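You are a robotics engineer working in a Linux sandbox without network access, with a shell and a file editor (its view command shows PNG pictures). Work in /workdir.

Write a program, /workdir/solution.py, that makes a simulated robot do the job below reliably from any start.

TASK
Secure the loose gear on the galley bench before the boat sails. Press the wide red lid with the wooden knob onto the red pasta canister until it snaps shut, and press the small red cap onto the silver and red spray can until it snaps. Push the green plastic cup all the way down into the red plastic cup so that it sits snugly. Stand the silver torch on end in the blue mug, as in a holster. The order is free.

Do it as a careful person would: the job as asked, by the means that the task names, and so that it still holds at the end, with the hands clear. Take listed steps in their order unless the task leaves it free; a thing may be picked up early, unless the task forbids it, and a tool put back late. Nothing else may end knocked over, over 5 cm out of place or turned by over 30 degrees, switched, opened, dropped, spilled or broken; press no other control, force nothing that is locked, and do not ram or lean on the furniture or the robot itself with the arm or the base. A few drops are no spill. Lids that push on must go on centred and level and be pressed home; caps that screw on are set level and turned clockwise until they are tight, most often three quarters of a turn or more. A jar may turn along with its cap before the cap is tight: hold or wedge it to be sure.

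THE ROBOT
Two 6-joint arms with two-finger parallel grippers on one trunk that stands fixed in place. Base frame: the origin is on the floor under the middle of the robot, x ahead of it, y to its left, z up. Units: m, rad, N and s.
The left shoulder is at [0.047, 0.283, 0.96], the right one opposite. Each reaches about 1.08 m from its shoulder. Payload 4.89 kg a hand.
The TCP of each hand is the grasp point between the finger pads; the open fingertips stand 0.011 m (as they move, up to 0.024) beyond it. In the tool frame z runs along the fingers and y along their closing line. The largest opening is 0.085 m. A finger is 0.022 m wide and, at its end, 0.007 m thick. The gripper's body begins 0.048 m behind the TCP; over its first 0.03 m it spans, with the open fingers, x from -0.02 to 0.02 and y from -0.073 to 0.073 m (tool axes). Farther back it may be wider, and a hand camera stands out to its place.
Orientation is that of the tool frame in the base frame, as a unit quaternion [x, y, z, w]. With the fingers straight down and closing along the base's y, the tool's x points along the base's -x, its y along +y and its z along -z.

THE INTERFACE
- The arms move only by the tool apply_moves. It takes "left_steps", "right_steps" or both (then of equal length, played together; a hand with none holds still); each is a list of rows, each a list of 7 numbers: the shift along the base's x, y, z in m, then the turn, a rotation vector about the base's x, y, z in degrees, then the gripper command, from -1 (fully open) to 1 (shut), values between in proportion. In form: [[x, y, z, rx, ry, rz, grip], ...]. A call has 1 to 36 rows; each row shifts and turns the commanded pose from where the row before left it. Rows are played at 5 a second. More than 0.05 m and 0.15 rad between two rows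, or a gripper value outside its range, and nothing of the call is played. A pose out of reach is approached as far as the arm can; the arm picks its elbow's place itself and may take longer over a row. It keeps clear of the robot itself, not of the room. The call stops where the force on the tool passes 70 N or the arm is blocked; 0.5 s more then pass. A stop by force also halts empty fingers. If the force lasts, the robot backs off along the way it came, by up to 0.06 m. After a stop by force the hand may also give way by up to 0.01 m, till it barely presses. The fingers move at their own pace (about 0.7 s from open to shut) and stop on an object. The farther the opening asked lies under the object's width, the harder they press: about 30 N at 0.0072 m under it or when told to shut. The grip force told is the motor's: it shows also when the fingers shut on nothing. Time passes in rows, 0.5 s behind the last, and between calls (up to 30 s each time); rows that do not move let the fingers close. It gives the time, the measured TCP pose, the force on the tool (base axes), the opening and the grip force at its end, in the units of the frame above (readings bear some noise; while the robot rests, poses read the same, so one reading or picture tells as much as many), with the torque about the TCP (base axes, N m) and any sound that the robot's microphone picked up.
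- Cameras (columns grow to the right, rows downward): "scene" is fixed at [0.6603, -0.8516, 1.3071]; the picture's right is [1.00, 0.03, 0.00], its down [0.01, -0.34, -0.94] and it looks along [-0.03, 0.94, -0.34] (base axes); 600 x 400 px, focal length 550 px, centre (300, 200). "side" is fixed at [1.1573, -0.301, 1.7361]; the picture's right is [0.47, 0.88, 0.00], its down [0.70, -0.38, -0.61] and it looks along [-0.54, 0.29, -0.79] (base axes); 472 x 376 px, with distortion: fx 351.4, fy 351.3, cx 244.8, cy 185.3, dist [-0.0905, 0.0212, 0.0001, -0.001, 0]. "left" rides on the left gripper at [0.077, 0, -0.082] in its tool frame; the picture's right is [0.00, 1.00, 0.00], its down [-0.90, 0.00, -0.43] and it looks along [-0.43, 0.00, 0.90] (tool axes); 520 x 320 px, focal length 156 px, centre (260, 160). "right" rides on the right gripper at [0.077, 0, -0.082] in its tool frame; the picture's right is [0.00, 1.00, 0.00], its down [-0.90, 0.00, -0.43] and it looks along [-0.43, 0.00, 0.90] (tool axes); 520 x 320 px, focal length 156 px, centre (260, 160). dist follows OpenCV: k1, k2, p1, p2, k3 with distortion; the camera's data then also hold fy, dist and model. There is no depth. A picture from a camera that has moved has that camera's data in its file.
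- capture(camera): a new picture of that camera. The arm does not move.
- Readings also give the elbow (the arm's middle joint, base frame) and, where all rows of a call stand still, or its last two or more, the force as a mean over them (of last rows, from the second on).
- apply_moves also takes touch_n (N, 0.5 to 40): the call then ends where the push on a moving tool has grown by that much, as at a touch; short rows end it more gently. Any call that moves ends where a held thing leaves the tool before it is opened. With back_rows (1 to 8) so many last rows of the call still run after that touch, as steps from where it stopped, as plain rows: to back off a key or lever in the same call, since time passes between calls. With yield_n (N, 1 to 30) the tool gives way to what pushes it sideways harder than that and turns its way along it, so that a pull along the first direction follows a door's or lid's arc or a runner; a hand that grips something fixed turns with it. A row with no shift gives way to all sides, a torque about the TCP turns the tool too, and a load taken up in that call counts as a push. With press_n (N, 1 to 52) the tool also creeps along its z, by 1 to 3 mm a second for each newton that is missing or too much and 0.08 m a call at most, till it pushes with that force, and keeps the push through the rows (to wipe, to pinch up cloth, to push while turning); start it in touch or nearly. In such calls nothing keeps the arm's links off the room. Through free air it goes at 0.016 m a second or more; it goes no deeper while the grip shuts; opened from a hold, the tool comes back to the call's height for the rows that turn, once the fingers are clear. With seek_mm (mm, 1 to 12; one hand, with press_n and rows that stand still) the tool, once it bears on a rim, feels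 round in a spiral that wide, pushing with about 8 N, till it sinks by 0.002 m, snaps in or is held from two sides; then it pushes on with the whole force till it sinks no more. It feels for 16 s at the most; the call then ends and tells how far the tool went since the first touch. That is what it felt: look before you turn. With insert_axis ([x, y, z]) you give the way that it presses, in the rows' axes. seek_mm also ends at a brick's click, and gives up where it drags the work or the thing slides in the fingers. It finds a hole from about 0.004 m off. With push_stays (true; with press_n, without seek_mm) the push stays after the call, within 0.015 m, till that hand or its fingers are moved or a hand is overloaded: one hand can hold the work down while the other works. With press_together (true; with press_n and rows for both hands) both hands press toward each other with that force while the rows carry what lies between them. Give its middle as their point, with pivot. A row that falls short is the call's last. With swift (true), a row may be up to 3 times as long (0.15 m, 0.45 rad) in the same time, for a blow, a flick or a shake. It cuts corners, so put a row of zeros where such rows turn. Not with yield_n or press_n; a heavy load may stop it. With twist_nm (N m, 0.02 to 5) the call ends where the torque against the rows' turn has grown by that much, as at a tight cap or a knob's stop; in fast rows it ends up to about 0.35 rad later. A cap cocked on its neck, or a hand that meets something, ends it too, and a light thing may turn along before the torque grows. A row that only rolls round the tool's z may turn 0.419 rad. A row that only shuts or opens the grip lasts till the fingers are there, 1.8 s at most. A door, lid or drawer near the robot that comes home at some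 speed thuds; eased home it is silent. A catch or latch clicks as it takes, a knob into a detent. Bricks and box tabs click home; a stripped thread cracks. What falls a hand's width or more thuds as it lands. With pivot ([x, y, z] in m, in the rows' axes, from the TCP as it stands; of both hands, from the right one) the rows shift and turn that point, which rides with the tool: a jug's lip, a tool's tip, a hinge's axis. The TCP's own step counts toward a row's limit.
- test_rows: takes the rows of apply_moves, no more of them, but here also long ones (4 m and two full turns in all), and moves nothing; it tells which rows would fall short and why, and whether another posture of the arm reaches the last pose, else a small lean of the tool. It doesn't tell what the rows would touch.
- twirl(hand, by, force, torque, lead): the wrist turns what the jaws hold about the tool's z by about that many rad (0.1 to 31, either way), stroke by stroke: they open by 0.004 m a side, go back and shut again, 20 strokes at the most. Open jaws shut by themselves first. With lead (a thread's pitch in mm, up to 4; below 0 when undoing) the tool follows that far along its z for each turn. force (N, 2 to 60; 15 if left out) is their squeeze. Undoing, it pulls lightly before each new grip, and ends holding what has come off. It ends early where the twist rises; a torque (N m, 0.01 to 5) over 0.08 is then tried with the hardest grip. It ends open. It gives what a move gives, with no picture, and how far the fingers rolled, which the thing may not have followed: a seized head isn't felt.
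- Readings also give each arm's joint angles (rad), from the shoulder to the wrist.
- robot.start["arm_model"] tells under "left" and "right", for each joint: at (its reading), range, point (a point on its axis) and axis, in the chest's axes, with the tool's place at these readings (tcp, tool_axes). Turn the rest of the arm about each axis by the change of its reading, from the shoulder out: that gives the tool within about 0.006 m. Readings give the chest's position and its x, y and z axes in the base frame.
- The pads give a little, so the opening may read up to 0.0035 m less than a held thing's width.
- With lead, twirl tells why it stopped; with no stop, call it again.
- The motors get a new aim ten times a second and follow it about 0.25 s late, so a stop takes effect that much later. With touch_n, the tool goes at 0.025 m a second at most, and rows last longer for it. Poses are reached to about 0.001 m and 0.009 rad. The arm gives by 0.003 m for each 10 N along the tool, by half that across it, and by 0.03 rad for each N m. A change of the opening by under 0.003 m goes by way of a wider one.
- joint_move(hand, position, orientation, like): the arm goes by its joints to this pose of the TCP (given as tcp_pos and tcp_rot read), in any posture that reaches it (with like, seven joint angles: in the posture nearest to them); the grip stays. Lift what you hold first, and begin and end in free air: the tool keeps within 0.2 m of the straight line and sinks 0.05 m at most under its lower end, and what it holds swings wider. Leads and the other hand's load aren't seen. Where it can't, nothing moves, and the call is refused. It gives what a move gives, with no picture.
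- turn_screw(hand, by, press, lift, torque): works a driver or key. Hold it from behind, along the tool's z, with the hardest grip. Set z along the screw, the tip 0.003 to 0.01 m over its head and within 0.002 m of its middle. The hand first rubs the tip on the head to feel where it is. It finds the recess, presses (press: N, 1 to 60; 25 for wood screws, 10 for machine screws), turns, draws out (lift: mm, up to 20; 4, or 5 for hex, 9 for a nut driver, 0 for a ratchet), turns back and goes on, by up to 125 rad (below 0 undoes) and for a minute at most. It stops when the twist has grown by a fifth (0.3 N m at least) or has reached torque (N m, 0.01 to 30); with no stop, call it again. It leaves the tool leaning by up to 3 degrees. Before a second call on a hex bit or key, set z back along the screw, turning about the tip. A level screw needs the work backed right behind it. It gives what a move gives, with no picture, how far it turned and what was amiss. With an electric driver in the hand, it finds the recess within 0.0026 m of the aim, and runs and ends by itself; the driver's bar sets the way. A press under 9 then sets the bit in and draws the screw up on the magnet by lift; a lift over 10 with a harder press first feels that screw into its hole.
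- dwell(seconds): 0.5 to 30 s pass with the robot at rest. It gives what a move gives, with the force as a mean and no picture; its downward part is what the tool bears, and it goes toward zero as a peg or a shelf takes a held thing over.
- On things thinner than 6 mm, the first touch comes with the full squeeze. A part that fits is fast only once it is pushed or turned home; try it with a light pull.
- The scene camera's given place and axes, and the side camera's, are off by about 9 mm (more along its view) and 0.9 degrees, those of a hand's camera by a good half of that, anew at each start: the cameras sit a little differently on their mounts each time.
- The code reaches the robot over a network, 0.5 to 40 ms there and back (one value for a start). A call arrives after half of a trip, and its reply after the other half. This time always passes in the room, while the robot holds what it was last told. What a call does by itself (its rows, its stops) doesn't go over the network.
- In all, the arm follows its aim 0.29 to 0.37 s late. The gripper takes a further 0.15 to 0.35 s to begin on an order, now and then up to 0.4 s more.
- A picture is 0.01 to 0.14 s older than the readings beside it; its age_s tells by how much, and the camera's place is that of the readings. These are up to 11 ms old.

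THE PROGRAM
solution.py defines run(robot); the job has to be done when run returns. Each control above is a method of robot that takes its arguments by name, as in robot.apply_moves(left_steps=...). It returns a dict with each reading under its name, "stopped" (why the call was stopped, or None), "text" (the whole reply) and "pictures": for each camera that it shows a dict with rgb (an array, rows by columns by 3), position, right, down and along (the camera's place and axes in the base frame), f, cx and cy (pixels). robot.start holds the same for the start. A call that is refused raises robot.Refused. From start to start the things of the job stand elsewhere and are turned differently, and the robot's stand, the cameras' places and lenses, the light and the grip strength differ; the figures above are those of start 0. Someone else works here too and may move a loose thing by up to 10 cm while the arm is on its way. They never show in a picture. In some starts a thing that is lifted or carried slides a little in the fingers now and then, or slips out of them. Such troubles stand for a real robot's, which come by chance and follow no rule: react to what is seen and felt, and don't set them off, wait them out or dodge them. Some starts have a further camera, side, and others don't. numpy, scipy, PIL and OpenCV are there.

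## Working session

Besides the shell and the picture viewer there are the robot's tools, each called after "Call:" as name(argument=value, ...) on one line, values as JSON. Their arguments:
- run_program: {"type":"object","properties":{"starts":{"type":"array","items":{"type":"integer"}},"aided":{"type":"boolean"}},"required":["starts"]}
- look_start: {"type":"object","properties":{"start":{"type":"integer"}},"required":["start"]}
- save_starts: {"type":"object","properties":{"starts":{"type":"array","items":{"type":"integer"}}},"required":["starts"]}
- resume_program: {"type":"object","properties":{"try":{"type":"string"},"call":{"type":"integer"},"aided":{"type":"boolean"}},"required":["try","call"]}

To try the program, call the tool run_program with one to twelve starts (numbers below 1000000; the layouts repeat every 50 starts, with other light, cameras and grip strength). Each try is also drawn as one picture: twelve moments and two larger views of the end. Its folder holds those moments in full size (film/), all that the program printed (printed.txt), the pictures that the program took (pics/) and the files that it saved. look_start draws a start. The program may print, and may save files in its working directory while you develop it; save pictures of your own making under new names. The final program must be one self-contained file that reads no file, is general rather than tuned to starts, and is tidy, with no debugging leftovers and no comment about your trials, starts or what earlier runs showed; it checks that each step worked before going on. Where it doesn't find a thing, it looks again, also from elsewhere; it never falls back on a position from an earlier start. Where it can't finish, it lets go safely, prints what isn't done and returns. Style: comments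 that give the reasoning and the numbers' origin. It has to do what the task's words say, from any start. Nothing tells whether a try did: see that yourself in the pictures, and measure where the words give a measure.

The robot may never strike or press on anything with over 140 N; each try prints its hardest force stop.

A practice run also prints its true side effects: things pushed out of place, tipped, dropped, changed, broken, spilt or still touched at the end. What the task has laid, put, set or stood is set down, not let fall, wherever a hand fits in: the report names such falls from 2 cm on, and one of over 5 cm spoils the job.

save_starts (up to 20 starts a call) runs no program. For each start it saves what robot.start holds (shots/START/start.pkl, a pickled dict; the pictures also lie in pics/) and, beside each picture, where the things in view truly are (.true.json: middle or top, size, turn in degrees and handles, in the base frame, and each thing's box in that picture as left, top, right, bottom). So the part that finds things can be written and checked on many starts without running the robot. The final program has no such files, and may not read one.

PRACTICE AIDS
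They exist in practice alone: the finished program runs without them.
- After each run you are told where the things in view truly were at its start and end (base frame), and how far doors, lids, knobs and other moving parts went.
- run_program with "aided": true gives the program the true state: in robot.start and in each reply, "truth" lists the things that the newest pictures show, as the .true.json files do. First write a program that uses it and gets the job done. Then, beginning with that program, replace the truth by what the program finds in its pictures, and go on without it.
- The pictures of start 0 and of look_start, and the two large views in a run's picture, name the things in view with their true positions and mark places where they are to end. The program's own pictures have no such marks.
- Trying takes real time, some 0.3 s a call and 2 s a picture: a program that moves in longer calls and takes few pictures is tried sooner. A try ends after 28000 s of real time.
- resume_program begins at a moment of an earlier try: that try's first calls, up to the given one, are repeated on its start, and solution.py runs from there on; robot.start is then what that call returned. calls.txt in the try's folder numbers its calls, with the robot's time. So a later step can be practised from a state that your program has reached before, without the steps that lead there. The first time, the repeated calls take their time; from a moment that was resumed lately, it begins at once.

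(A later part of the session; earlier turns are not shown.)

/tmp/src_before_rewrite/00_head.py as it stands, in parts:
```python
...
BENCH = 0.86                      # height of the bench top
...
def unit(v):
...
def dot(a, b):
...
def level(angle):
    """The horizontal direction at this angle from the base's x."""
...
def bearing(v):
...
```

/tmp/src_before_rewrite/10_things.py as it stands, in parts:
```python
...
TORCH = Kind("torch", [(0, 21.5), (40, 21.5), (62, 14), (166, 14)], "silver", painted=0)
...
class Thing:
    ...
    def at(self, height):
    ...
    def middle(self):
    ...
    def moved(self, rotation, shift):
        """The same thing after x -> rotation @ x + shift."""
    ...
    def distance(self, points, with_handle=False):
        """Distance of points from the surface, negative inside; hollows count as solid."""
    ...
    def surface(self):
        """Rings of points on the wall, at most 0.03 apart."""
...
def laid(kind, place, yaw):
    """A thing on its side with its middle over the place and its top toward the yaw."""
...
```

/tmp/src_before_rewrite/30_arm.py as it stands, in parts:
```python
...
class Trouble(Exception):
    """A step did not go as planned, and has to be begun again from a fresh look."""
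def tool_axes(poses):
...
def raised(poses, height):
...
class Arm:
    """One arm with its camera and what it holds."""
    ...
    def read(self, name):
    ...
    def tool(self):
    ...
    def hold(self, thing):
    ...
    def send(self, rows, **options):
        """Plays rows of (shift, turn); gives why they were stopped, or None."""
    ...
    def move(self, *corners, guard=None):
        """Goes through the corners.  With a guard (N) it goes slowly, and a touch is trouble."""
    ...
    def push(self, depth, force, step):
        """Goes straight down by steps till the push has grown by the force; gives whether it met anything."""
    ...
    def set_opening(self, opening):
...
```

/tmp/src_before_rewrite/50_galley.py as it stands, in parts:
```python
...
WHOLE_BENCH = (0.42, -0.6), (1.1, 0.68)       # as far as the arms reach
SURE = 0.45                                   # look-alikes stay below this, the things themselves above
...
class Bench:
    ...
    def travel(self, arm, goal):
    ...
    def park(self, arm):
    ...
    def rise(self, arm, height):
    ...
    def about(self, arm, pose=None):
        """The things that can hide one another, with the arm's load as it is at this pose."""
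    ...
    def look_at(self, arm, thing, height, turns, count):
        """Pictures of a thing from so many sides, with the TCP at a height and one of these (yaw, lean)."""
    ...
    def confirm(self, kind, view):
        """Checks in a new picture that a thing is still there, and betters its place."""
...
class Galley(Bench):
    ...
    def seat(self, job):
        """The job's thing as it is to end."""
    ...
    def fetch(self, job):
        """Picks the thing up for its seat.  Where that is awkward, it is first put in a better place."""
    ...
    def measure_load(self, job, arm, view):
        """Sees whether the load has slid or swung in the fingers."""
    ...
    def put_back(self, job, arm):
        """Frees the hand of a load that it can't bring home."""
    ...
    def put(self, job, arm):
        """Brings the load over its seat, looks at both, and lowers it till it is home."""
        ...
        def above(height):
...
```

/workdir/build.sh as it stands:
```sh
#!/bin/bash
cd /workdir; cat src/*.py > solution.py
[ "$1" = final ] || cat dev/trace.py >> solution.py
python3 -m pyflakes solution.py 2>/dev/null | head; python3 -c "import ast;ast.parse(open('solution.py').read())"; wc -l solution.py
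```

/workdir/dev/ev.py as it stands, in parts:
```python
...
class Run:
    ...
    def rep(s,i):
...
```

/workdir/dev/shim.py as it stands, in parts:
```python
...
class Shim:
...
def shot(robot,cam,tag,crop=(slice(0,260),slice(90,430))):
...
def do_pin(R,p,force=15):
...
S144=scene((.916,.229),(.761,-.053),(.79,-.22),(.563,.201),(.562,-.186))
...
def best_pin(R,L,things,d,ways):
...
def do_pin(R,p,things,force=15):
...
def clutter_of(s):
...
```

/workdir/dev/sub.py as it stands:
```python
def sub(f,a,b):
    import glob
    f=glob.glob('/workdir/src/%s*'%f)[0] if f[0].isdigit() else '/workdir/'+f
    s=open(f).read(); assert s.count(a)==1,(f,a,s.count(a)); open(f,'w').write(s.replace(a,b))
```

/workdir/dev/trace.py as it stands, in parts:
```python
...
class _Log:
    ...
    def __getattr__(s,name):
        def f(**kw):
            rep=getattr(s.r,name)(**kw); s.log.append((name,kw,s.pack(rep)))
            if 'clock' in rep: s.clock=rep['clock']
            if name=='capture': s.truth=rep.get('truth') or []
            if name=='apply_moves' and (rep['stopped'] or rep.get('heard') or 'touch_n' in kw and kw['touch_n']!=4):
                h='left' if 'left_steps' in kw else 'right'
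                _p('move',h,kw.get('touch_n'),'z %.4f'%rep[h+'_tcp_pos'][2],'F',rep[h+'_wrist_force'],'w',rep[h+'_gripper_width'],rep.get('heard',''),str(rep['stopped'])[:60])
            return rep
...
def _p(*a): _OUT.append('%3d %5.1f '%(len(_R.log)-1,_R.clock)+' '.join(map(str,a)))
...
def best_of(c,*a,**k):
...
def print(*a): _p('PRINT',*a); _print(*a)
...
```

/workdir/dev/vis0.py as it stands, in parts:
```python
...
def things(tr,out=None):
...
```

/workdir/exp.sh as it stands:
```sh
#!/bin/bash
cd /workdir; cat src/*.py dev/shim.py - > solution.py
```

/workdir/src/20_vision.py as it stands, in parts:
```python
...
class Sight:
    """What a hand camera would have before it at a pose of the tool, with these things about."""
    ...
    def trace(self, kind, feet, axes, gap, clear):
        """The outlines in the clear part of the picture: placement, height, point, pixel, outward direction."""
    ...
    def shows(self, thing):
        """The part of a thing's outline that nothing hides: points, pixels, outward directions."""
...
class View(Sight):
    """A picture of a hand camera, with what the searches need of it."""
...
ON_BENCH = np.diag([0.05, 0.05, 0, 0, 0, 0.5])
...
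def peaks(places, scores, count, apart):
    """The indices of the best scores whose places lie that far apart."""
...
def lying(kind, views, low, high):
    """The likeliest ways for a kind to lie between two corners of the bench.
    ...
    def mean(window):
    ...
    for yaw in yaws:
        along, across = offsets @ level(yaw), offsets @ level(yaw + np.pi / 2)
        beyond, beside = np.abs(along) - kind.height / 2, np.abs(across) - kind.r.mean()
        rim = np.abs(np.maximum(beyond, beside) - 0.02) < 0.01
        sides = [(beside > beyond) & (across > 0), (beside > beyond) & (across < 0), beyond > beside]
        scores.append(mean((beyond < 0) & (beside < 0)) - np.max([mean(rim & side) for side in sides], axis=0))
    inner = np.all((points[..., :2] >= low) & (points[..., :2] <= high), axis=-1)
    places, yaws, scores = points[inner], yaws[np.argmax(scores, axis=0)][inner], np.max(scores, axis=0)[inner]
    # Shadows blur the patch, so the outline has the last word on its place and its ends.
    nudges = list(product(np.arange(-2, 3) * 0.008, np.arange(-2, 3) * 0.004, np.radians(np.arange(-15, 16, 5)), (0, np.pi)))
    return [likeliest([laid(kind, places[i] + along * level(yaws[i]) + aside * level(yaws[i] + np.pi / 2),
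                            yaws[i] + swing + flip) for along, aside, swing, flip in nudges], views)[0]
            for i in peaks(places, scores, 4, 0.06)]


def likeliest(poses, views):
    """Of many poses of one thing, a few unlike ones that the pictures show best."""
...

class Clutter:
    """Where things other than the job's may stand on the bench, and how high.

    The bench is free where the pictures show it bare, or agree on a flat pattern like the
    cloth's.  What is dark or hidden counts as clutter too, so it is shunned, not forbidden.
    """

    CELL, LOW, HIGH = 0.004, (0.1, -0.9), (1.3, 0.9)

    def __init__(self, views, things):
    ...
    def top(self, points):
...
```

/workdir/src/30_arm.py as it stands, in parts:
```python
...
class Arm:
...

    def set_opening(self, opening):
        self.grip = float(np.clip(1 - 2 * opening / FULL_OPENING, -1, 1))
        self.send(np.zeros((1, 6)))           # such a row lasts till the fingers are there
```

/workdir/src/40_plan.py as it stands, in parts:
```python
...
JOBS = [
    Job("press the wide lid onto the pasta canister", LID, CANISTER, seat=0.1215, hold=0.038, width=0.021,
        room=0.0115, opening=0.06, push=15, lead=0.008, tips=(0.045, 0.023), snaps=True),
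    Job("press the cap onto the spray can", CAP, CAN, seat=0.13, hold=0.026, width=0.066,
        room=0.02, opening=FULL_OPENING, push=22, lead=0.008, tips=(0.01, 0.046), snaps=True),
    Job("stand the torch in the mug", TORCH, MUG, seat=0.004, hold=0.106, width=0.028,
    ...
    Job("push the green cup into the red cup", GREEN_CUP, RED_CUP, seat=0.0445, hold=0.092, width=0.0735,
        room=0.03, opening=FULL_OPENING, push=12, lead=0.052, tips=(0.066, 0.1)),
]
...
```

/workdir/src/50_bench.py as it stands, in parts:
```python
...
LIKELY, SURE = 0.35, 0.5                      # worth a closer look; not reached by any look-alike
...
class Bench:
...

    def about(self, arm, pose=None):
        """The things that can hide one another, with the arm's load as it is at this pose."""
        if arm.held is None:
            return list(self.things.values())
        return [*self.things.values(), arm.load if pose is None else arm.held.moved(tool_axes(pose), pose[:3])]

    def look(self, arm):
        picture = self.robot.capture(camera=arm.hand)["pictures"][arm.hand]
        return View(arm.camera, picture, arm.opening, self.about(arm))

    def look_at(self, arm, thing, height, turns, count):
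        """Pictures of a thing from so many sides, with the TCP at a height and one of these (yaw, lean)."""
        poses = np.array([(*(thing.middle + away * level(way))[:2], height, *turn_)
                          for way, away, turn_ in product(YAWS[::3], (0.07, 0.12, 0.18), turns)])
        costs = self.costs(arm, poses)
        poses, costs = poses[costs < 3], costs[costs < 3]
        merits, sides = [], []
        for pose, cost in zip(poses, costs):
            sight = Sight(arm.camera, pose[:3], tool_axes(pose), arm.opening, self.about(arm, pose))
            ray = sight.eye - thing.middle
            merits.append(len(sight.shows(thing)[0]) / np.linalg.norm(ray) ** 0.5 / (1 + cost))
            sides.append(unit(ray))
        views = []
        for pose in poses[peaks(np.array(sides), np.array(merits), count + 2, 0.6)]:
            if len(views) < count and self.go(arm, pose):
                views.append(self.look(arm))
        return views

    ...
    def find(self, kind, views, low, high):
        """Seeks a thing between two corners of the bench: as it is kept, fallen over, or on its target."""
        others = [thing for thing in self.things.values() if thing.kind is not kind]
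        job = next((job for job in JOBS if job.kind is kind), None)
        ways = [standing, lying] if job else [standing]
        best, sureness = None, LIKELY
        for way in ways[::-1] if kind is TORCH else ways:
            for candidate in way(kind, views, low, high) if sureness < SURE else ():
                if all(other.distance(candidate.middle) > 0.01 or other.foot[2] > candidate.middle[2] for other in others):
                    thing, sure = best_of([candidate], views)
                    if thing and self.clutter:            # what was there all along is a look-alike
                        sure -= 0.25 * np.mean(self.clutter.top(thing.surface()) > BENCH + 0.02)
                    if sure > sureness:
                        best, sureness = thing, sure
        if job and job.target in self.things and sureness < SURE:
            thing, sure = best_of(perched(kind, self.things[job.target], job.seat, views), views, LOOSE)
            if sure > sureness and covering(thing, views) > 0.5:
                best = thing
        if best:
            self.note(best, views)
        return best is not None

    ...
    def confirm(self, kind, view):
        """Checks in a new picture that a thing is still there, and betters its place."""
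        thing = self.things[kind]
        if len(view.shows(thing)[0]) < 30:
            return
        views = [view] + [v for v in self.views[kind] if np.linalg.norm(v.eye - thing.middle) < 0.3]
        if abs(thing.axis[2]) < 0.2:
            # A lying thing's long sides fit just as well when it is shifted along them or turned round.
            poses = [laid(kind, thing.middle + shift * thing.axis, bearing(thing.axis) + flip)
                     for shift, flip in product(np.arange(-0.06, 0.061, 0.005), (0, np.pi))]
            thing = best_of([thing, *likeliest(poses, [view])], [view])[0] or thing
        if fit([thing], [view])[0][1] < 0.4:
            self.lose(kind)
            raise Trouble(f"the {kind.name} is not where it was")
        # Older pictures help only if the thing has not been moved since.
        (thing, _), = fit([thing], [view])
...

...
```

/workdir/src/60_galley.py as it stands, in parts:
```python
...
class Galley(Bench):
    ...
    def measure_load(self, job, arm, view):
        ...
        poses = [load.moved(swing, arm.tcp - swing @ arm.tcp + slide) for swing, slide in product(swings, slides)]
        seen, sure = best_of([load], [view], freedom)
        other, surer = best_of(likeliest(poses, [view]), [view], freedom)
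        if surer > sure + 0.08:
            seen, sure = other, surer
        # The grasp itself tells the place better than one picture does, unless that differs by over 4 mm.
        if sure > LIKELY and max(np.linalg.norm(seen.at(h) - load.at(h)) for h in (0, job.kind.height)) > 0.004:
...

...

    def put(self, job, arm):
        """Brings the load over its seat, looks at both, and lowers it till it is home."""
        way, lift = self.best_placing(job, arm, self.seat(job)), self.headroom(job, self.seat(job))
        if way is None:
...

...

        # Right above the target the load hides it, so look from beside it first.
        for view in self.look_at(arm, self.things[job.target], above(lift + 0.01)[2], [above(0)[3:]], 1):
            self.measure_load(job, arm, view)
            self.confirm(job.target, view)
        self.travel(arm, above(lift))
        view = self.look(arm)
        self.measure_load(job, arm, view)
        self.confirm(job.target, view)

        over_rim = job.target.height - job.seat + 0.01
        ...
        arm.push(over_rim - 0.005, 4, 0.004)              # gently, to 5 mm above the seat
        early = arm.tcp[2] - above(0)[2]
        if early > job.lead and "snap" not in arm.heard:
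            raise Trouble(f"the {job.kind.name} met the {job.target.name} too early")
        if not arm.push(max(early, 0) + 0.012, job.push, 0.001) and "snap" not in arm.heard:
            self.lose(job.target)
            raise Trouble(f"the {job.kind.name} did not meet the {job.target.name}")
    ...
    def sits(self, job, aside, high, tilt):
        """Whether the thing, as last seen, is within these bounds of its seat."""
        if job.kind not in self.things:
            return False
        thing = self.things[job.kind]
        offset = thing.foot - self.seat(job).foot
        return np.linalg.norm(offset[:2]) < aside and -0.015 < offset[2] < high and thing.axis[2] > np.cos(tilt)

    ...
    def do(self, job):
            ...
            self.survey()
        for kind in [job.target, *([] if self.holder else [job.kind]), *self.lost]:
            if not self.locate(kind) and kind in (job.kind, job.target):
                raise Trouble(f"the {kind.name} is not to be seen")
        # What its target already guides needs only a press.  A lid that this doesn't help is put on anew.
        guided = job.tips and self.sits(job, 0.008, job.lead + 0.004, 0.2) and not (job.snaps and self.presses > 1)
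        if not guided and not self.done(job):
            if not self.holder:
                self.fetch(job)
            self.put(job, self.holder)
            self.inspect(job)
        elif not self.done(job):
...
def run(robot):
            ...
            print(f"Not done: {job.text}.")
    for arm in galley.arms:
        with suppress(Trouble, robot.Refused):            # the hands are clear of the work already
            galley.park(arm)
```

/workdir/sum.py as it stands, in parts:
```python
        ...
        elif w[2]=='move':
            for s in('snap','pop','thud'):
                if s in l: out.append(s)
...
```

Call:
resume_program(try="016_start144", call=79)

```text
start 144: the program crashed; ended at 203 s after 8 calls; force stops 0; side effects: rack is still touched; picture: runs/038_start144/film.png
truly, at the start (base frame, m): canister middle [0.789, -0.22, 0.927], turned 144.0 degrees; penetrating oil can middle [0.563, 0.201, 0.941], turned 150.0 degrees; plastic cup middle [0.916, 0.229, 0.911], turned -151.0 degrees; spare beaker top [0.761, -0.053, 0.864], turned -178.0 degrees; torch middle [0.653, 0.003, 0.882], turned 92.0 degrees; mug blue top [0.563, -0.186, 0.864], turned 93.0 degrees; enamel mug middle [0.562, -0.171, 0.9], turned 93.0 degrees; lid middle [0.66, 0.38, 0.883], turned -90.0 degrees; plastic cup middle [0.761, -0.053, 0.91], turned -178.0 degrees; lid middle [0.64, -0.36, 0.882], turned -90.0 degrees; dish cloth middle [0.89, 0.231, 0.862]
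truly, at the end (base frame, m): canister middle [0.789, -0.22, 0.927], turned 144.0 degrees; penetrating oil can middle [0.563, 0.201, 0.941], turned 150.0 degrees; plastic cup middle [0.916, 0.229, 0.911], turned -151.0 degrees; spare beaker top [0.761, -0.053, 0.864], turned -178.0 degrees; torch middle [0.653, 0.003, 0.882], turned 92.0 degrees; mug blue top [0.563, -0.186, 0.864], turned 93.0 degrees; dish cloth middle [0.89, 0.231, 0.862]; dish brush middle [0.785, 0.52, 0.88], turned -88.0 degrees; side plate middle [1.137, 0.24, 0.87], turned -90.0 degrees; dish rack middle [1.035, 0.515, 0.923], turned 0.0 degrees; top drawer unit drawer middle [0.739, 0.455, 0.743], slid to 0.0 (shut 0.0, open 0.475); lid middle [0.563, 0.201, 1.013], turned -110.0 degrees; cereal bowl middle [0.95, -0.06, 0.894], turned -90.0 degrees; plastic cup middle [0.761, -0.053, 0.91], turned -178.0 degrees; teaspoon middle [1.045, -0.05, 0.867], turned -85.0 degrees; second drawer unit drawer middle [0.739, 0.455, 0.608], slid to 0.0 (shut 0.0, open 0.475)
truly, parts that move: top drawer unit drawer slides from 0 (shut) to 475 (open) mm: 0 at the start, 0 to 0 on the way, 0 at the end; second drawer unit drawer slides from 0 (shut) to 475 (open) mm: 0 at the start, 0 to 0 on the way, 0 at the end
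[(array([140., -60.]), np.float64(3.6)), (array([140., -75.]), np.float64(inf)), (array([140., -68.]), np.float64(inf)), (array([140., -53.]), np.float64(inf))]
[[ 0.916  0.228  1.032 -0.002  0.261]
 [ 0.916  0.228  1.032 -0.002  0.261]
 [ 0.743  0.267  1.032  1.221 -0.393]
 [ 0.916  0.229  1.032  2.443 -1.047]
 [ 0.916  0.229  0.995  2.443 -1.047]]
Traceback (most recent call last):
  File "solution.py", line 1431, in run
    q=g.copy(); q[:3]-=.05*tool_axes(g)[:,2]; L.move(raised(q,.075)); L.move(q,g,guard=6); L.set_opening(0); L.hold(cup); print('grasp',L.opening,L.read('grasp_force'))
                                                                      ~~~~~~^^^^^^^^^^^^^
  File "solution.py", line 685, in move
    raise Trouble(f"the {self.hand} arm was stopped: {stopped}")
<run_path>.Trouble: the left arm was stopped: stopped in row 3 (left hand): the force on the tool changed by as much as was asked; the commanded pose now lies on the row's line, as far along as the tool got
```

```bash
cd /workdir && ./exp.sh <<'E'
def run(robot):
    robot=Shim(robot); L,R=Arm(robot,'left'),Arm(robot,'right'); L.grip=1.0
    S=S144; CL[0]=clutter_of(144); cup=S[0]
    g=np.array([*cup.at(.058),np.radians(-10),0])
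    L.set_opening(.085); L.move(raised(L.pose,.04),raised(g,.08))
    L.move(g,guard=6); L.set_opening(0); L.hold(cup); print('grasp',L.opening,L.read('grasp_force'))
    p=best_pin(R,L,S,.11,[240,250,260])
    do_pin(R,p,S,45)
    shot(robot,'left','pinned')
    ray=level(np.radians(80)); out=[]
    for i in range(30):
        L.send([[*(ray*.0015),0,0,0]]*2+[[0]*6]*3); F=L.read('wrist_force'); out.append('%.0f/%.0f'%(-(F@ray),L.opening*1000))
        if i%4==3: shot(robot,'left','s %d F %s'%(3*i+3,out[-1]))
        if -F@ray>60 or L.reading['stopped']: break
    print(' '.join(out),L.opening,F,L.reading['right_wrist_force'],L.reading['stopped'])
    L.send([[0,0,.005,0,0,0]]*8,touch_n=5); shot(robot,'left','up'); shot(robot,'right','end')
E
```

```text
(no output)
```

Call:
resume_program(try="016_start144", call=79)

```text
start 144: the program ran to its end; ended at 268 s after 53 calls; force stops 0; side effects: beaker is still touched; dish cloth is still touched; beaker does not stay where it was left; picture: runs/039_start144/film.png
truly, at the start (base frame, m): canister middle [0.789, -0.22, 0.927], turned 144.0 degrees; penetrating oil can middle [0.563, 0.201, 0.941], turned 150.0 degrees; plastic cup middle [0.916, 0.229, 0.911], turned -151.0 degrees; spare beaker top [0.761, -0.053, 0.864], turned -178.0 degrees; torch middle [0.653, 0.003, 0.882], turned 92.0 degrees; mug blue top [0.563, -0.186, 0.864], turned 93.0 degrees; enamel mug middle [0.562, -0.171, 0.9], turned 93.0 degrees; lid middle [0.66, 0.38, 0.883], turned -90.0 degrees; plastic cup middle [0.761, -0.053, 0.91], turned -178.0 degrees; lid middle [0.64, -0.36, 0.882], turned -90.0 degrees; dish cloth middle [0.89, 0.231, 0.862]
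truly, at the end (base frame, m): canister middle [0.789, -0.22, 0.927], turned 144.0 degrees; penetrating oil can middle [0.563, 0.201, 0.941], turned 150.0 degrees; plastic cup middle [0.93, 0.302, 0.912], turned -150.0 degrees; spare beaker top [0.761, -0.053, 0.864], turned -178.0 degrees; torch middle [0.653, 0.003, 0.882], turned 92.0 degrees; mug blue top [0.563, -0.186, 0.864], turned 93.0 degrees; dish cloth middle [0.889, 0.251, 0.863]; cereal bowl middle [0.95, -0.06, 0.894], turned -90.0 degrees; plastic cup middle [0.761, -0.053, 0.91], turned -178.0 degrees; side plate middle [1.137, 0.24, 0.87], turned -90.0 degrees; dish brush middle [0.785, 0.52, 0.88], turned -88.0 degrees; dish rack middle [1.032, 0.527, 0.923], turned -2.0 degrees; teaspoon middle [1.045, -0.05, 0.867], turned -85.0 degrees; lid middle [0.563, 0.201, 1.013], turned -110.0 degrees; enamel mug middle [1.19, -0.035, 0.9], turned -170.0 degrees; lid middle [0.789, -0.22, 1.003], turned -80.0 degrees
truly, parts that move: top drawer unit drawer slides from 0 (shut) to 475 (open) mm: 0 at the start, 0 to 0 on the way, 0 at the end
grasp 0.0795 31.4
best (array([0.859, 0.132, 0.886, 0.698, 0.524]), np.float64(0.7777374281974917), 240)
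[[ 0.38  -0.551  1.249  0.01   0.006]
 [ 0.38  -0.551  1.249  0.01   0.006]
 [ 0.859  0.132  1.068  0.698  0.524]
 [ 0.859  0.132  0.936  0.698  0.524]]
pin True [-0.    -0.001  0.001]
[-7.5 -3.4 40.6] [ 0.    -0.001  0.   ]
-1/75 -0/75 -2/75 -1/75 -0/75 1/75 -0/75 -0/75 3/75 0/75 -0/75 0/75 1/74 4/74 2/74 3/74 2/74 4/75 3/74 4/74 4/74 6/74 10/74 8/74 15/74 12/74 19/73 18/73 30/73 51/73 0.0731 [  3.5 -52.2   6.4] [1.6, 6.7, 39.7] None
```

View /workdir/runs/039_start144/m.png

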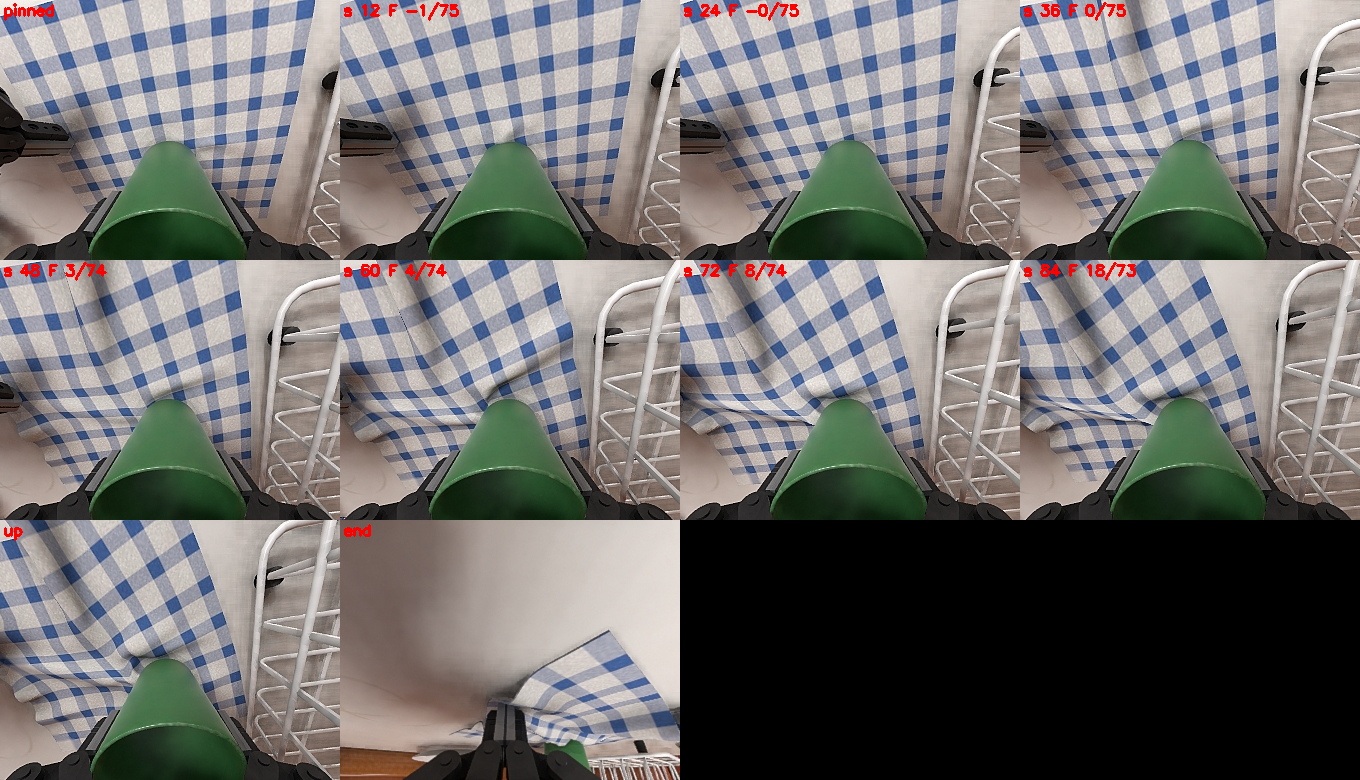

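```bash
cd /workdir && ./exp.sh <<'E'
def run(robot):
    robot=Shim(robot); L,R=Arm(robot,'left'),Arm(robot,'right'); L.grip=1.0
    S=S144; CL[0]=clutter_of(144); cup=S[0]
    g=np.array([*cup.at(.072),np.radians(0),0])
    L.set_opening(.085); L.move(raised(L.pose,.04),raised(g,.08))
    L.move(g,guard=6); L.set_opening(0); L.hold(cup); print('grasp',L.opening,L.read('grasp_force'))
    p=best_pin(R,L,S,.11,[250,260])
    do_pin(R,p,S,45)
    P=R.tcp+R.tool[:,2]*.024; P[2]=BENCH
    shot(robot,'left','pinned')
    ray=level(np.radians(135)); out=[]
    a=g.copy(); a[:2]=(P+.14*level(np.radians(105)))[:2]; a[3]=np.radians(20); b=g.copy(); b[:2]=(P+.14*ray)[:2]; b[3]=np.radians(45)
    L.move(raised(g,.002),raised(a,.002),raised(b,0.0),guard=20)
    for i in range(40):
        L.send([[*(ray*.0015),0,0,0]]*2+[[0]*6]*3); F=L.read('wrist_force'); out.append('%.0f/%.0f'%(-(F@ray),L.opening*1000))
        if i%4==3: shot(robot,'left','s %d F %s'%(3*i+3,out[-1]))
        if -F@ray>60 or L.reading['stopped']: break
    print(' '.join(out),L.opening,F,L.reading['right_wrist_force'],L.reading['stopped'])
    L.send([[0,0,.005,0,0,0]]*8,touch_n=5); shot(robot,'left','up')
E
```

```text
(no output)
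```

Call:
resume_program(try="016_start144", call=79)

```text
start 144: the program ran to its end; ended at 266 s after 47 calls; force stops 0; side effects: beaker is still touched; dish cloth is still touched; picture: runs/040_start144/film.png
truly, at the start (base frame, m): canister middle [0.789, -0.22, 0.927], turned 144.0 degrees; penetrating oil can middle [0.563, 0.201, 0.941], turned 150.0 degrees; plastic cup middle [0.916, 0.229, 0.911], turned -151.0 degrees; spare beaker top [0.761, -0.053, 0.864], turned -178.0 degrees; torch middle [0.653, 0.003, 0.882], turned 92.0 degrees; mug blue top [0.563, -0.186, 0.864], turned 93.0 degrees; enamel mug middle [0.562, -0.171, 0.9], turned 93.0 degrees; lid middle [0.66, 0.38, 0.883], turned -90.0 degrees; plastic cup middle [0.761, -0.053, 0.91], turned -178.0 degrees; lid middle [0.64, -0.36, 0.882], turned -90.0 degrees; dish cloth middle [0.89, 0.231, 0.862]
truly, at the end (base frame, m): canister middle [0.789, -0.22, 0.927], turned 144.0 degrees; penetrating oil can middle [0.563, 0.201, 0.941], turned 150.0 degrees; plastic cup middle [0.766, 0.246, 0.893], turned -134.0 degrees; spare beaker top [0.761, -0.053, 0.864], turned -178.0 degrees; torch middle [0.653, 0.003, 0.882], turned 92.0 degrees; mug blue top [0.563, -0.186, 0.864], turned 93.0 degrees; dish cloth middle [0.798, 0.197, 0.866]; lid middle [0.563, 0.201, 1.013], turned -110.0 degrees; cereal bowl middle [0.95, -0.06, 0.894], turned -90.0 degrees; plastic cup middle [0.761, -0.053, 0.91], turned -178.0 degrees; dish brush middle [0.785, 0.52, 0.88], turned -88.0 degrees; teaspoon middle [1.045, -0.05, 0.867], turned -85.0 degrees; side plate middle [1.137, 0.24, 0.87], turned -90.0 degrees; enamel mug middle [1.19, -0.035, 0.9],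 turned -170.0 degrees; lid middle [0.789, -0.22, 1.003], turned -80.0 degrees; dish rack middle [1.035, 0.515, 0.923], turned 0.0 degrees
truly, parts that move: top drawer unit drawer slides from 0 (shut) to 475 (open) mm: 0 at the start, 0 to 0 on the way, 0 at the end
grasp 0.0716 34.4
best (array([0.876, 0.124, 0.886, 0.524, 0.524]), np.float64(1.0000570947420038), 250)
[[ 0.381 -0.551  1.249  0.01   0.006]
 [ 0.381 -0.551  1.279  0.01   0.006]
 [ 0.876  0.124  1.045  0.524  0.524]
 [ 0.876  0.124  0.936  0.524  0.524]]
pin True [-0.001 -0.     0.002]
[-4.5  0.3 36.8] [-0.001 -0.001  0.   ]
13/71 12/71 14/71 16/71 19/72 19/72 22/72 23/72 25/72 28/71 28/72 26/74 25/75 18/76 22/76 24/76 25/77 26/78 25/79 24/79 22/80 22/80 21/81 22/81 4/45 0.0453 [ 2.  -3.4  7.4] [-1.2, 1.7, 3.5] stopped in row 5 (left hand): the held thing left the tool; the commanded pose is now the measured one
```

View /workdir/runs/040_start144/m.png

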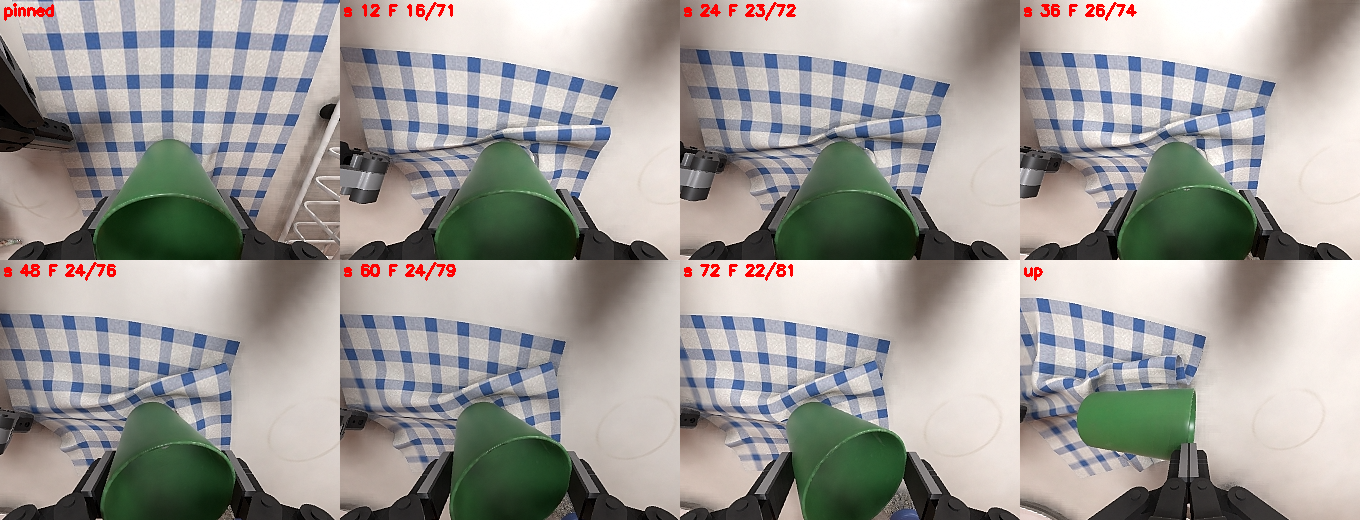

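```bash
cd /workdir && python3 - <<'E'
exec(open('/workdir/dev/sub.py').read())
sub('20','''    # Shadows blur the patch, so the outline has the last word on its place and its ends.
    nudges = list(product(np.arange(-2, 3) * 0.008, np.arange(-2, 3) * 0.004, np.radians(np.arange(-15, 16, 5)), (0, np.pi)))
    return [likeliest([laid(kind, places[i] + along * level(yaws[i]) + aside * level(yaws[i] + np.pi / 2),
                            yaws[i] + swing + flip) for along, aside, swing, flip in nudges], views)[0]
            for i in peaks(places, scores, 4, 0.06)]
''','''    # Shadows blur the patch, so the outline has the last word on its place and on which end is which.
    steps, found = np.arange(-2, 3), []
    for i in peaks(places, scores, 4, 0.06):
        shifts = [0.008 * a * level(yaws[i]) + 0.004 * b * level(yaws[i] + np.pi / 2) for a, b in product(steps, steps)]
        found += likeliest([laid(kind, places[i] + shift, yaws[i] + 0.1 * swing + flip)
                            for shift, swing, flip in product(shifts, steps, (0, np.pi))], views)[:2]
    return found
''')
sub('20','''class Clutter:
''','''def refit(thing, rivals, view, freedom=ON_BENCH):
    """Fits a thing where it is thought to be, unless the picture clearly favours one of the rival poses."""
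    seen, sure = best_of([thing], [view], freedom)
    other, surer = best_of(likeliest(rivals, [view]), [view], freedom)
    return (other, surer) if surer > sure + 0.08 else (seen or thing, sure)


class Clutter:
''')
sub('50','''        others = [thing for thing in self.things.values() if thing.kind is not kind]
        job = next((job for job in JOBS if job.kind is kind), None)
        ways = [standing, lying] if job else [standing]
        best, sureness = None, LIKELY
        for way in ways[::-1] if kind is TORCH else ways:
            for candidate in way(kind, views, low, high) if sureness < SURE else ():
                if all(other.distance(candidate.middle) > 0.01 or other.foot[2] > candidate.middle[2] for other in others):
                    thing, sure = best_of([candidate], views)
                    if thing and self.clutter:            # what was there all along is a look-alike
                        sure -= 0.25 * np.mean(self.clutter.top(thing.surface()) > BENCH + 0.02)
                    if sure > sureness:
                        best, sureness = thing, sure
''','''        job = next((job for job in JOBS if job.kind is kind), None)
        rivals = [thing for thing in self.things.values() if thing.kind is not kind and thing.foot[2] < BENCH + 0.03]
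        ways = [lying, standing] if kind is TORCH else [standing, lying]
        best, sureness = None, LIKELY
        for way in ways if job and self.clutter else ways[:1]:      # only what was handled can have fallen over
            for candidate in way(kind, views, low, high) if sureness < SURE else ():
                if any(rival.distance(candidate.middle) < 0.01 for rival in rivals):
                    continue
                thing, sure = best_of([candidate], views)
                if thing and self.clutter:                # what was there all along is a look-alike
                    sure -= 0.2 * np.mean(self.clutter.top(thing.surface()) > BENCH + 0.02)
                if sure > sureness:
                    best, sureness = thing, sure
''')
sub('50','''            poses = [laid(kind, thing.middle + shift * thing.axis, bearing(thing.axis) + flip)
                     for shift, flip in product(np.arange(-0.06, 0.061, 0.005), (0, np.pi))]
            thing = best_of([thing, *likeliest(poses, [view])], [view])[0] or thing
''','''            thing = refit(thing, [laid(kind, thing.middle + shift * thing.axis, bearing(thing.axis) + flip)
                                  for shift, flip in product(np.arange(-0.06, 0.061, 0.005), (0, np.pi))], view)[0]
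''')
sub('60','''        seen, sure = best_of([load], [view], freedom)
        other, surer = best_of(likeliest(poses, [view]), [view], freedom)
        if surer > sure + 0.08:
            seen, sure = other, surer
''','''        seen, sure = refit(load, poses, view, freedom)
''')
sub('60','''    def put(self, job, arm):
        """Brings the load over its seat, looks at both, and lowers it till it is home."""
''','''    def put(self, job, arm, just_found):
        """Brings the load over its seat, looks at it and, unless just found, at the target, and lowers it home."""
''')
sub('60','''        # Right above the target the load hides it, so look from beside it first.
        for view in self.look_at(arm, self.things[job.target], above(lift + 0.01)[2], [above(0)[3:]], 1):
            self.measure_load(job, arm, view)
            self.confirm(job.target, view)
        self.travel(arm, above(lift))
        view = self.look(arm)
        self.measure_load(job, arm, view)
        self.confirm(job.target, view)
''','''        # Where the load would hide half the target from right above, look from beside it first.
        if not just_found and self.shown(arm, self.things[job.target], above(lift)) < 100:
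            for view in self.look_at(arm, self.things[job.target], above(lift + 0.01)[2], [above(0)[3:]], 1):
                self.measure_load(job, arm, view)
                self.confirm(job.target, view)
        self.travel(arm, above(lift))
        view = self.look(arm)
        self.measure_load(job, arm, view)
        if not just_found:
            self.confirm(job.target, view)
''')
sub('60','''        early = arm.tcp[2] - above(0)[2]
        if early > job.lead and "snap" not in arm.heard:
            raise Trouble(f"the {job.kind.name} met the {job.target.name} too early")
        if not arm.push(max(early, 0) + 0.012, job.push, 0.001) and "snap" not in arm.heard:
''','''        if job.snaps and arm.tcp[2] > above(job.lead)[2]:
            arm.seek()
        early = arm.tcp[2] - above(0)[2]
        if early > job.lead and "snap" not in arm.heard:
            self.rise(arm, above(lift)[2])
            self.put_back(job, arm)   # the bench sets it straight for a new grasp
            raise Trouble(f"the {job.kind.name} met the {job.target.name} too early")
        if not arm.push(max(early, 0) + 0.012, job.push, 0.001) and "snap" not in arm.heard:
''')
sub('30','''    def set_opening(''','''    def seek(self):
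        """Feels round on a rim, 5 mm wide, till the load sinks."""
        self.send(np.zeros((5, 6)), press_n=12, seek_mm=5, insert_axis=[0, 0, -1])

    def set_opening(''')
sub('50','''    def about(self, arm, pose=None):
        """The things that can hide one another, with the arm's load as it is at this pose."""
        if arm.held is None:
            return list(self.things.values())
        return [*self.things.values(), arm.load if pose is None else arm.held.moved(tool_axes(pose), pose[:3])]

    def look(self, arm):
        picture = self.robot.capture(camera=arm.hand)["pictures"][arm.hand]
        return View(arm.camera, picture, arm.opening, self.about(arm))
''','''    def about(self, arm, tcp, tool):
        """The things that can hide one another, with the arm's load as it is at this pose."""
        return [*self.things.values(), *([arm.held.moved(tool, tcp)] if arm.held else [])]

    def shown(self, arm, thing, pose):
        """How many points of a thing's outline the arm's camera would see from a pose."""
        tcp, tool = pose[:3], tool_axes(pose)
        return len(Sight(arm.camera, tcp, tool, arm.opening, self.about(arm, tcp, tool)).shows(thing)[0])

    def look(self, arm):
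        picture = self.robot.capture(camera=arm.hand)["pictures"][arm.hand]
        return View(arm.camera, picture, arm.opening, self.about(arm, arm.tcp, arm.tool))
''')
sub('50','''        merits, sides = [], []
        for pose, cost in zip(poses, costs):
            sight = Sight(arm.camera, pose[:3], tool_axes(pose), arm.opening, self.about(arm, pose))
            ray = sight.eye - thing.middle
            merits.append(len(sight.shows(thing)[0]) / np.linalg.norm(ray) ** 0.5 / (1 + cost))
            sides.append(unit(ray))
        views = []
        for pose in poses[peaks(np.array(sides), np.array(merits), count + 2, 0.6)]:
''','''        rays = poses[:, :3] + tool_axes(poses) @ arm.camera.place - thing.middle
        merits = [self.shown(arm, thing, pose) for pose in poses] / dot(rays, rays) ** 0.25 / (1 + costs)
        views = []
        for pose in poses[peaks(unit(rays), merits, count + 2, 0.6)]:
''')
sub('60','''        """Whether the thing, as last seen, is within these bounds of its seat."""
        if job.kind not in self.things:
            return False
        thing = self.things[job.kind]
        offset = thing.foot - self.seat(job).foot
''','''        """Whether the thing, as last seen, is within these bounds of its seat at the level of the target's top."""
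        if job.kind not in self.things:
            return False
        thing, rim = self.things[job.kind], job.target.height - job.seat
        offset = thing.at(rim) - self.seat(job).at(rim)
''')
sub('60','''        for kind in [job.target, *([] if self.holder else [job.kind]), *self.lost]:
''','''        just_found = job.target not in self.things
        for kind in [job.target, *([] if self.holder else [job.kind]), *self.lost]:
''')
sub('60','''self.sits(job, 0.008, job.lead + 0.004, 0.2)''','''self.sits(job, 0.01, job.lead + 0.004, 0.25)''')
sub('60','''            self.put(job, self.holder)
''','''            self.put(job, self.holder, just_found and bool(held))
''')
sub('60','''            if not self.holder:
                self.fetch(job)
            self.put(job, self.holder, just_found and bool(held))
''','''            if not self.holder:
                self.fetch(job)
            self.put(job, self.holder, just_found)
''')
sub('60','''        just_found = job.target not in self.things
''','''        just_found = self.holder and job.target not in self.things
''')
sub('60','''    for arm in galley.arms:
        with suppress(Trouble, robot.Refused):            # the hands are clear of the work already
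            galley.park(arm)
''','''    for arm in galley.arms:
        with suppress(Trouble, robot.Refused):            # the hands touch nothing already
            galley.rise(arm, arm.safe_height)
''')
sub('40','push=12, lead=0.052','push=18, lead=0.052')
s=open('dev/trace.py').read()
s=s.replace("if name=='apply_moves' and (rep['stopped']","if name=='apply_moves' and ('seek_mm' in kw or rep['stopped']").replace("_p('move',h,kw.get('touch_n'),","_p('move',h,'SEEK' if 'seek_mm' in kw else kw.get('touch_n'),")
open('dev/trace.py','w').write(s)
s=open('sum.py').read()
s=s.replace("for s in('snap'","for s in('SEEK','snap'").replace("[:60]","[:60].replace('the ','').replace('force on tool changed by as much as was asked','touch')")
open('sum.py','w').write(s)
E
./build.sh; awk 'length>120' src/*.py
cat > /tmp/d5.py <<'E'
exec(open('/workdir/dev/ev.py').read())
for d in ('033_start209','033_start211','032_start202'):
    R=Run(d)
    caps=[i for i,e in enumerate(R.log[:24]) if e[0]=='capture'][:10]
    views=[R.view(c) for c in caps]
    first=min(i for i in R.state if i>caps[-1]); th=R.view(first).things
    for v in views: v.things=[t for t in th if t.kind is not TORCH]
    t0=time.time(); C=lying(TORCH,views,*WHOLE_BENCH)
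    print(d,[(c.middle[:2].round(2),round(float(best_of([c],views)[1]),2)) for c in C],time.time()-t0)
E
python3 /tmp/d5.py
```

```text
1459 solution.py
033_start209 [(array([0.61, 0.31]), 0.59), (array([0.61, 0.32]), 0.42), (array([ 0.59, -0.22]), 0.21), (array([ 0.6 , -0.22]), 0.2), (array([ 0.8, -0.4]), 0.36), (array([ 0.8, -0.4]), 0.38), (array([ 0.98, -0.4 ]), 0.31), (array([ 0.98, -0.4 ]), 0.32)] 4.89263653755188
033_start211 [(array([ 0.75, -0.44]), 0.35), (array([ 0.75, -0.45]), 0.35), (array([0.5 , 0.19]), 0.5), (array([0.5 , 0.19]), 0.6), (array([ 0.89, -0.54]), 0.29), (array([ 0.89, -0.54]), 0.31), (array([ 0.93, -0.49]), 0.28), (array([ 0.94, -0.5 ]), 0.25)] 4.351551294326782
032_start202 [(array([0.55, 0.11]), 0.61), (array([0.55, 0.11]), 0.67), (array([ 0.95, -0.55]), 0.33), (array([ 0.94, -0.54]), 0.29), (array([ 0.99, -0.49]), 0.29), (array([ 1.  , -0.49]), 0.2)] 3.9145822525024414
```

```bash
cd /workdir && ls && wc -l src/*.py && cat build.sh && cat sum.py tr.sh
```

```text
build.sh
crop.py
dev
exp.sh
hand.py
mont.py
pics
runs
shots
show.py
solution.py
src
start0
sum.py
summ.py
tr.sh
v
   53 src/00_head.py
  122 src/10_things.py
  367 src/20_vision.py
  180 src/30_arm.py
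  141 src/40_plan.py
  194 src/50_bench.py
  319 src/60_galley.py
 1376 total
#!/bin/bash
cd /workdir; cat src/*.py > solution.py
[ "$1" = final ] || cat dev/trace.py >> solution.py
python3 -m pyflakes solution.py 2>/dev/null | head; python3 -c "import ast;ast.parse(open('solution.py').read())"; wc -l solution.py
#!/usr/bin/env python3
# sum.py [run prefix] : one line per try
import glob,sys,re,os
runs=sorted(glob.glob('/workdir/runs/*'))
pre=sys.argv[1] if len(sys.argv)>1 else os.path.basename(runs[-1])[:3]
for d in sorted(glob.glob(f'/workdir/runs/{pre}_*')):
    if not os.path.exists(d+'/trace.txt'): print(d,'no trace'); continue
    out=[]
    for l in open(d+'/trace.txt'):
        w=l.split()
        if len(w)<3: continue
        if w[2]=='TAKE': out.append('| %s:%s'%(w[0],re.search(r'TAKE (.*?) (left|right)',l).group(1).split()[-1]+'/'+re.search(r'(left|right)',l).group(1)[0].upper()))
        elif w[2] in('SETDOWN','PRESS'): out.append(w[2])
        elif w[2]=='move':
            for s in('SEEK','snap','pop','thud'):
                if s in l: out.append(s)
        elif w[2]=='PRINT': out.append('<%s:%s>'%(w[0],re.sub(r'stopped in row \d+ \(\w+ hand\): |; the commanded.*|Beginning again: |the \w+ arm was stopped: ','',l.split('PRINT')[1].strip())[:60].replace('the ','').replace('force on tool changed by as much as was asked','touch')))
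        elif w[2]=='inspect' and w[3] in('True','False'): out.append(w[3][0]+re.sub(r'\s+',' ',''.join(l.split(w[3])[1:])).strip().replace('[ ','[').replace(' ]',']'))
        elif w[2]=='cpu': out.append('| %ss cpu %s'%(w[1],w[3]))
        elif 'Traceback' in l: out.append('CRASH')
    print(os.path.basename(d),' '.join(out))
#!/bin/bash
# tr.sh START from to
f=$(ls -d /workdir/runs/*_start$1 | tail -1)/trace.txt; [ -n "$4" ] && f=/workdir/runs/$4_start$1/trace.txt
awk -v a=${2:-0} -v b=${3:-9999} '$1+0>=a && $1+0<=b' $f | sed -E 's/stopped in row ([0-9]+) \((left|right) hand\): the /r\1 /; s/force on the tool ch[^ ]*( [a-z0-9.]+){0,6}/touch/; s/Beginning again: //; s/; the commanded.*//; s/ +/ /g; s/\[ /[/g; s/\. / /g; s/\.\]/]/g; s/canister lid/lid/; s/spray can cap/cap/; s/pasta //' | cut -c1-170
```

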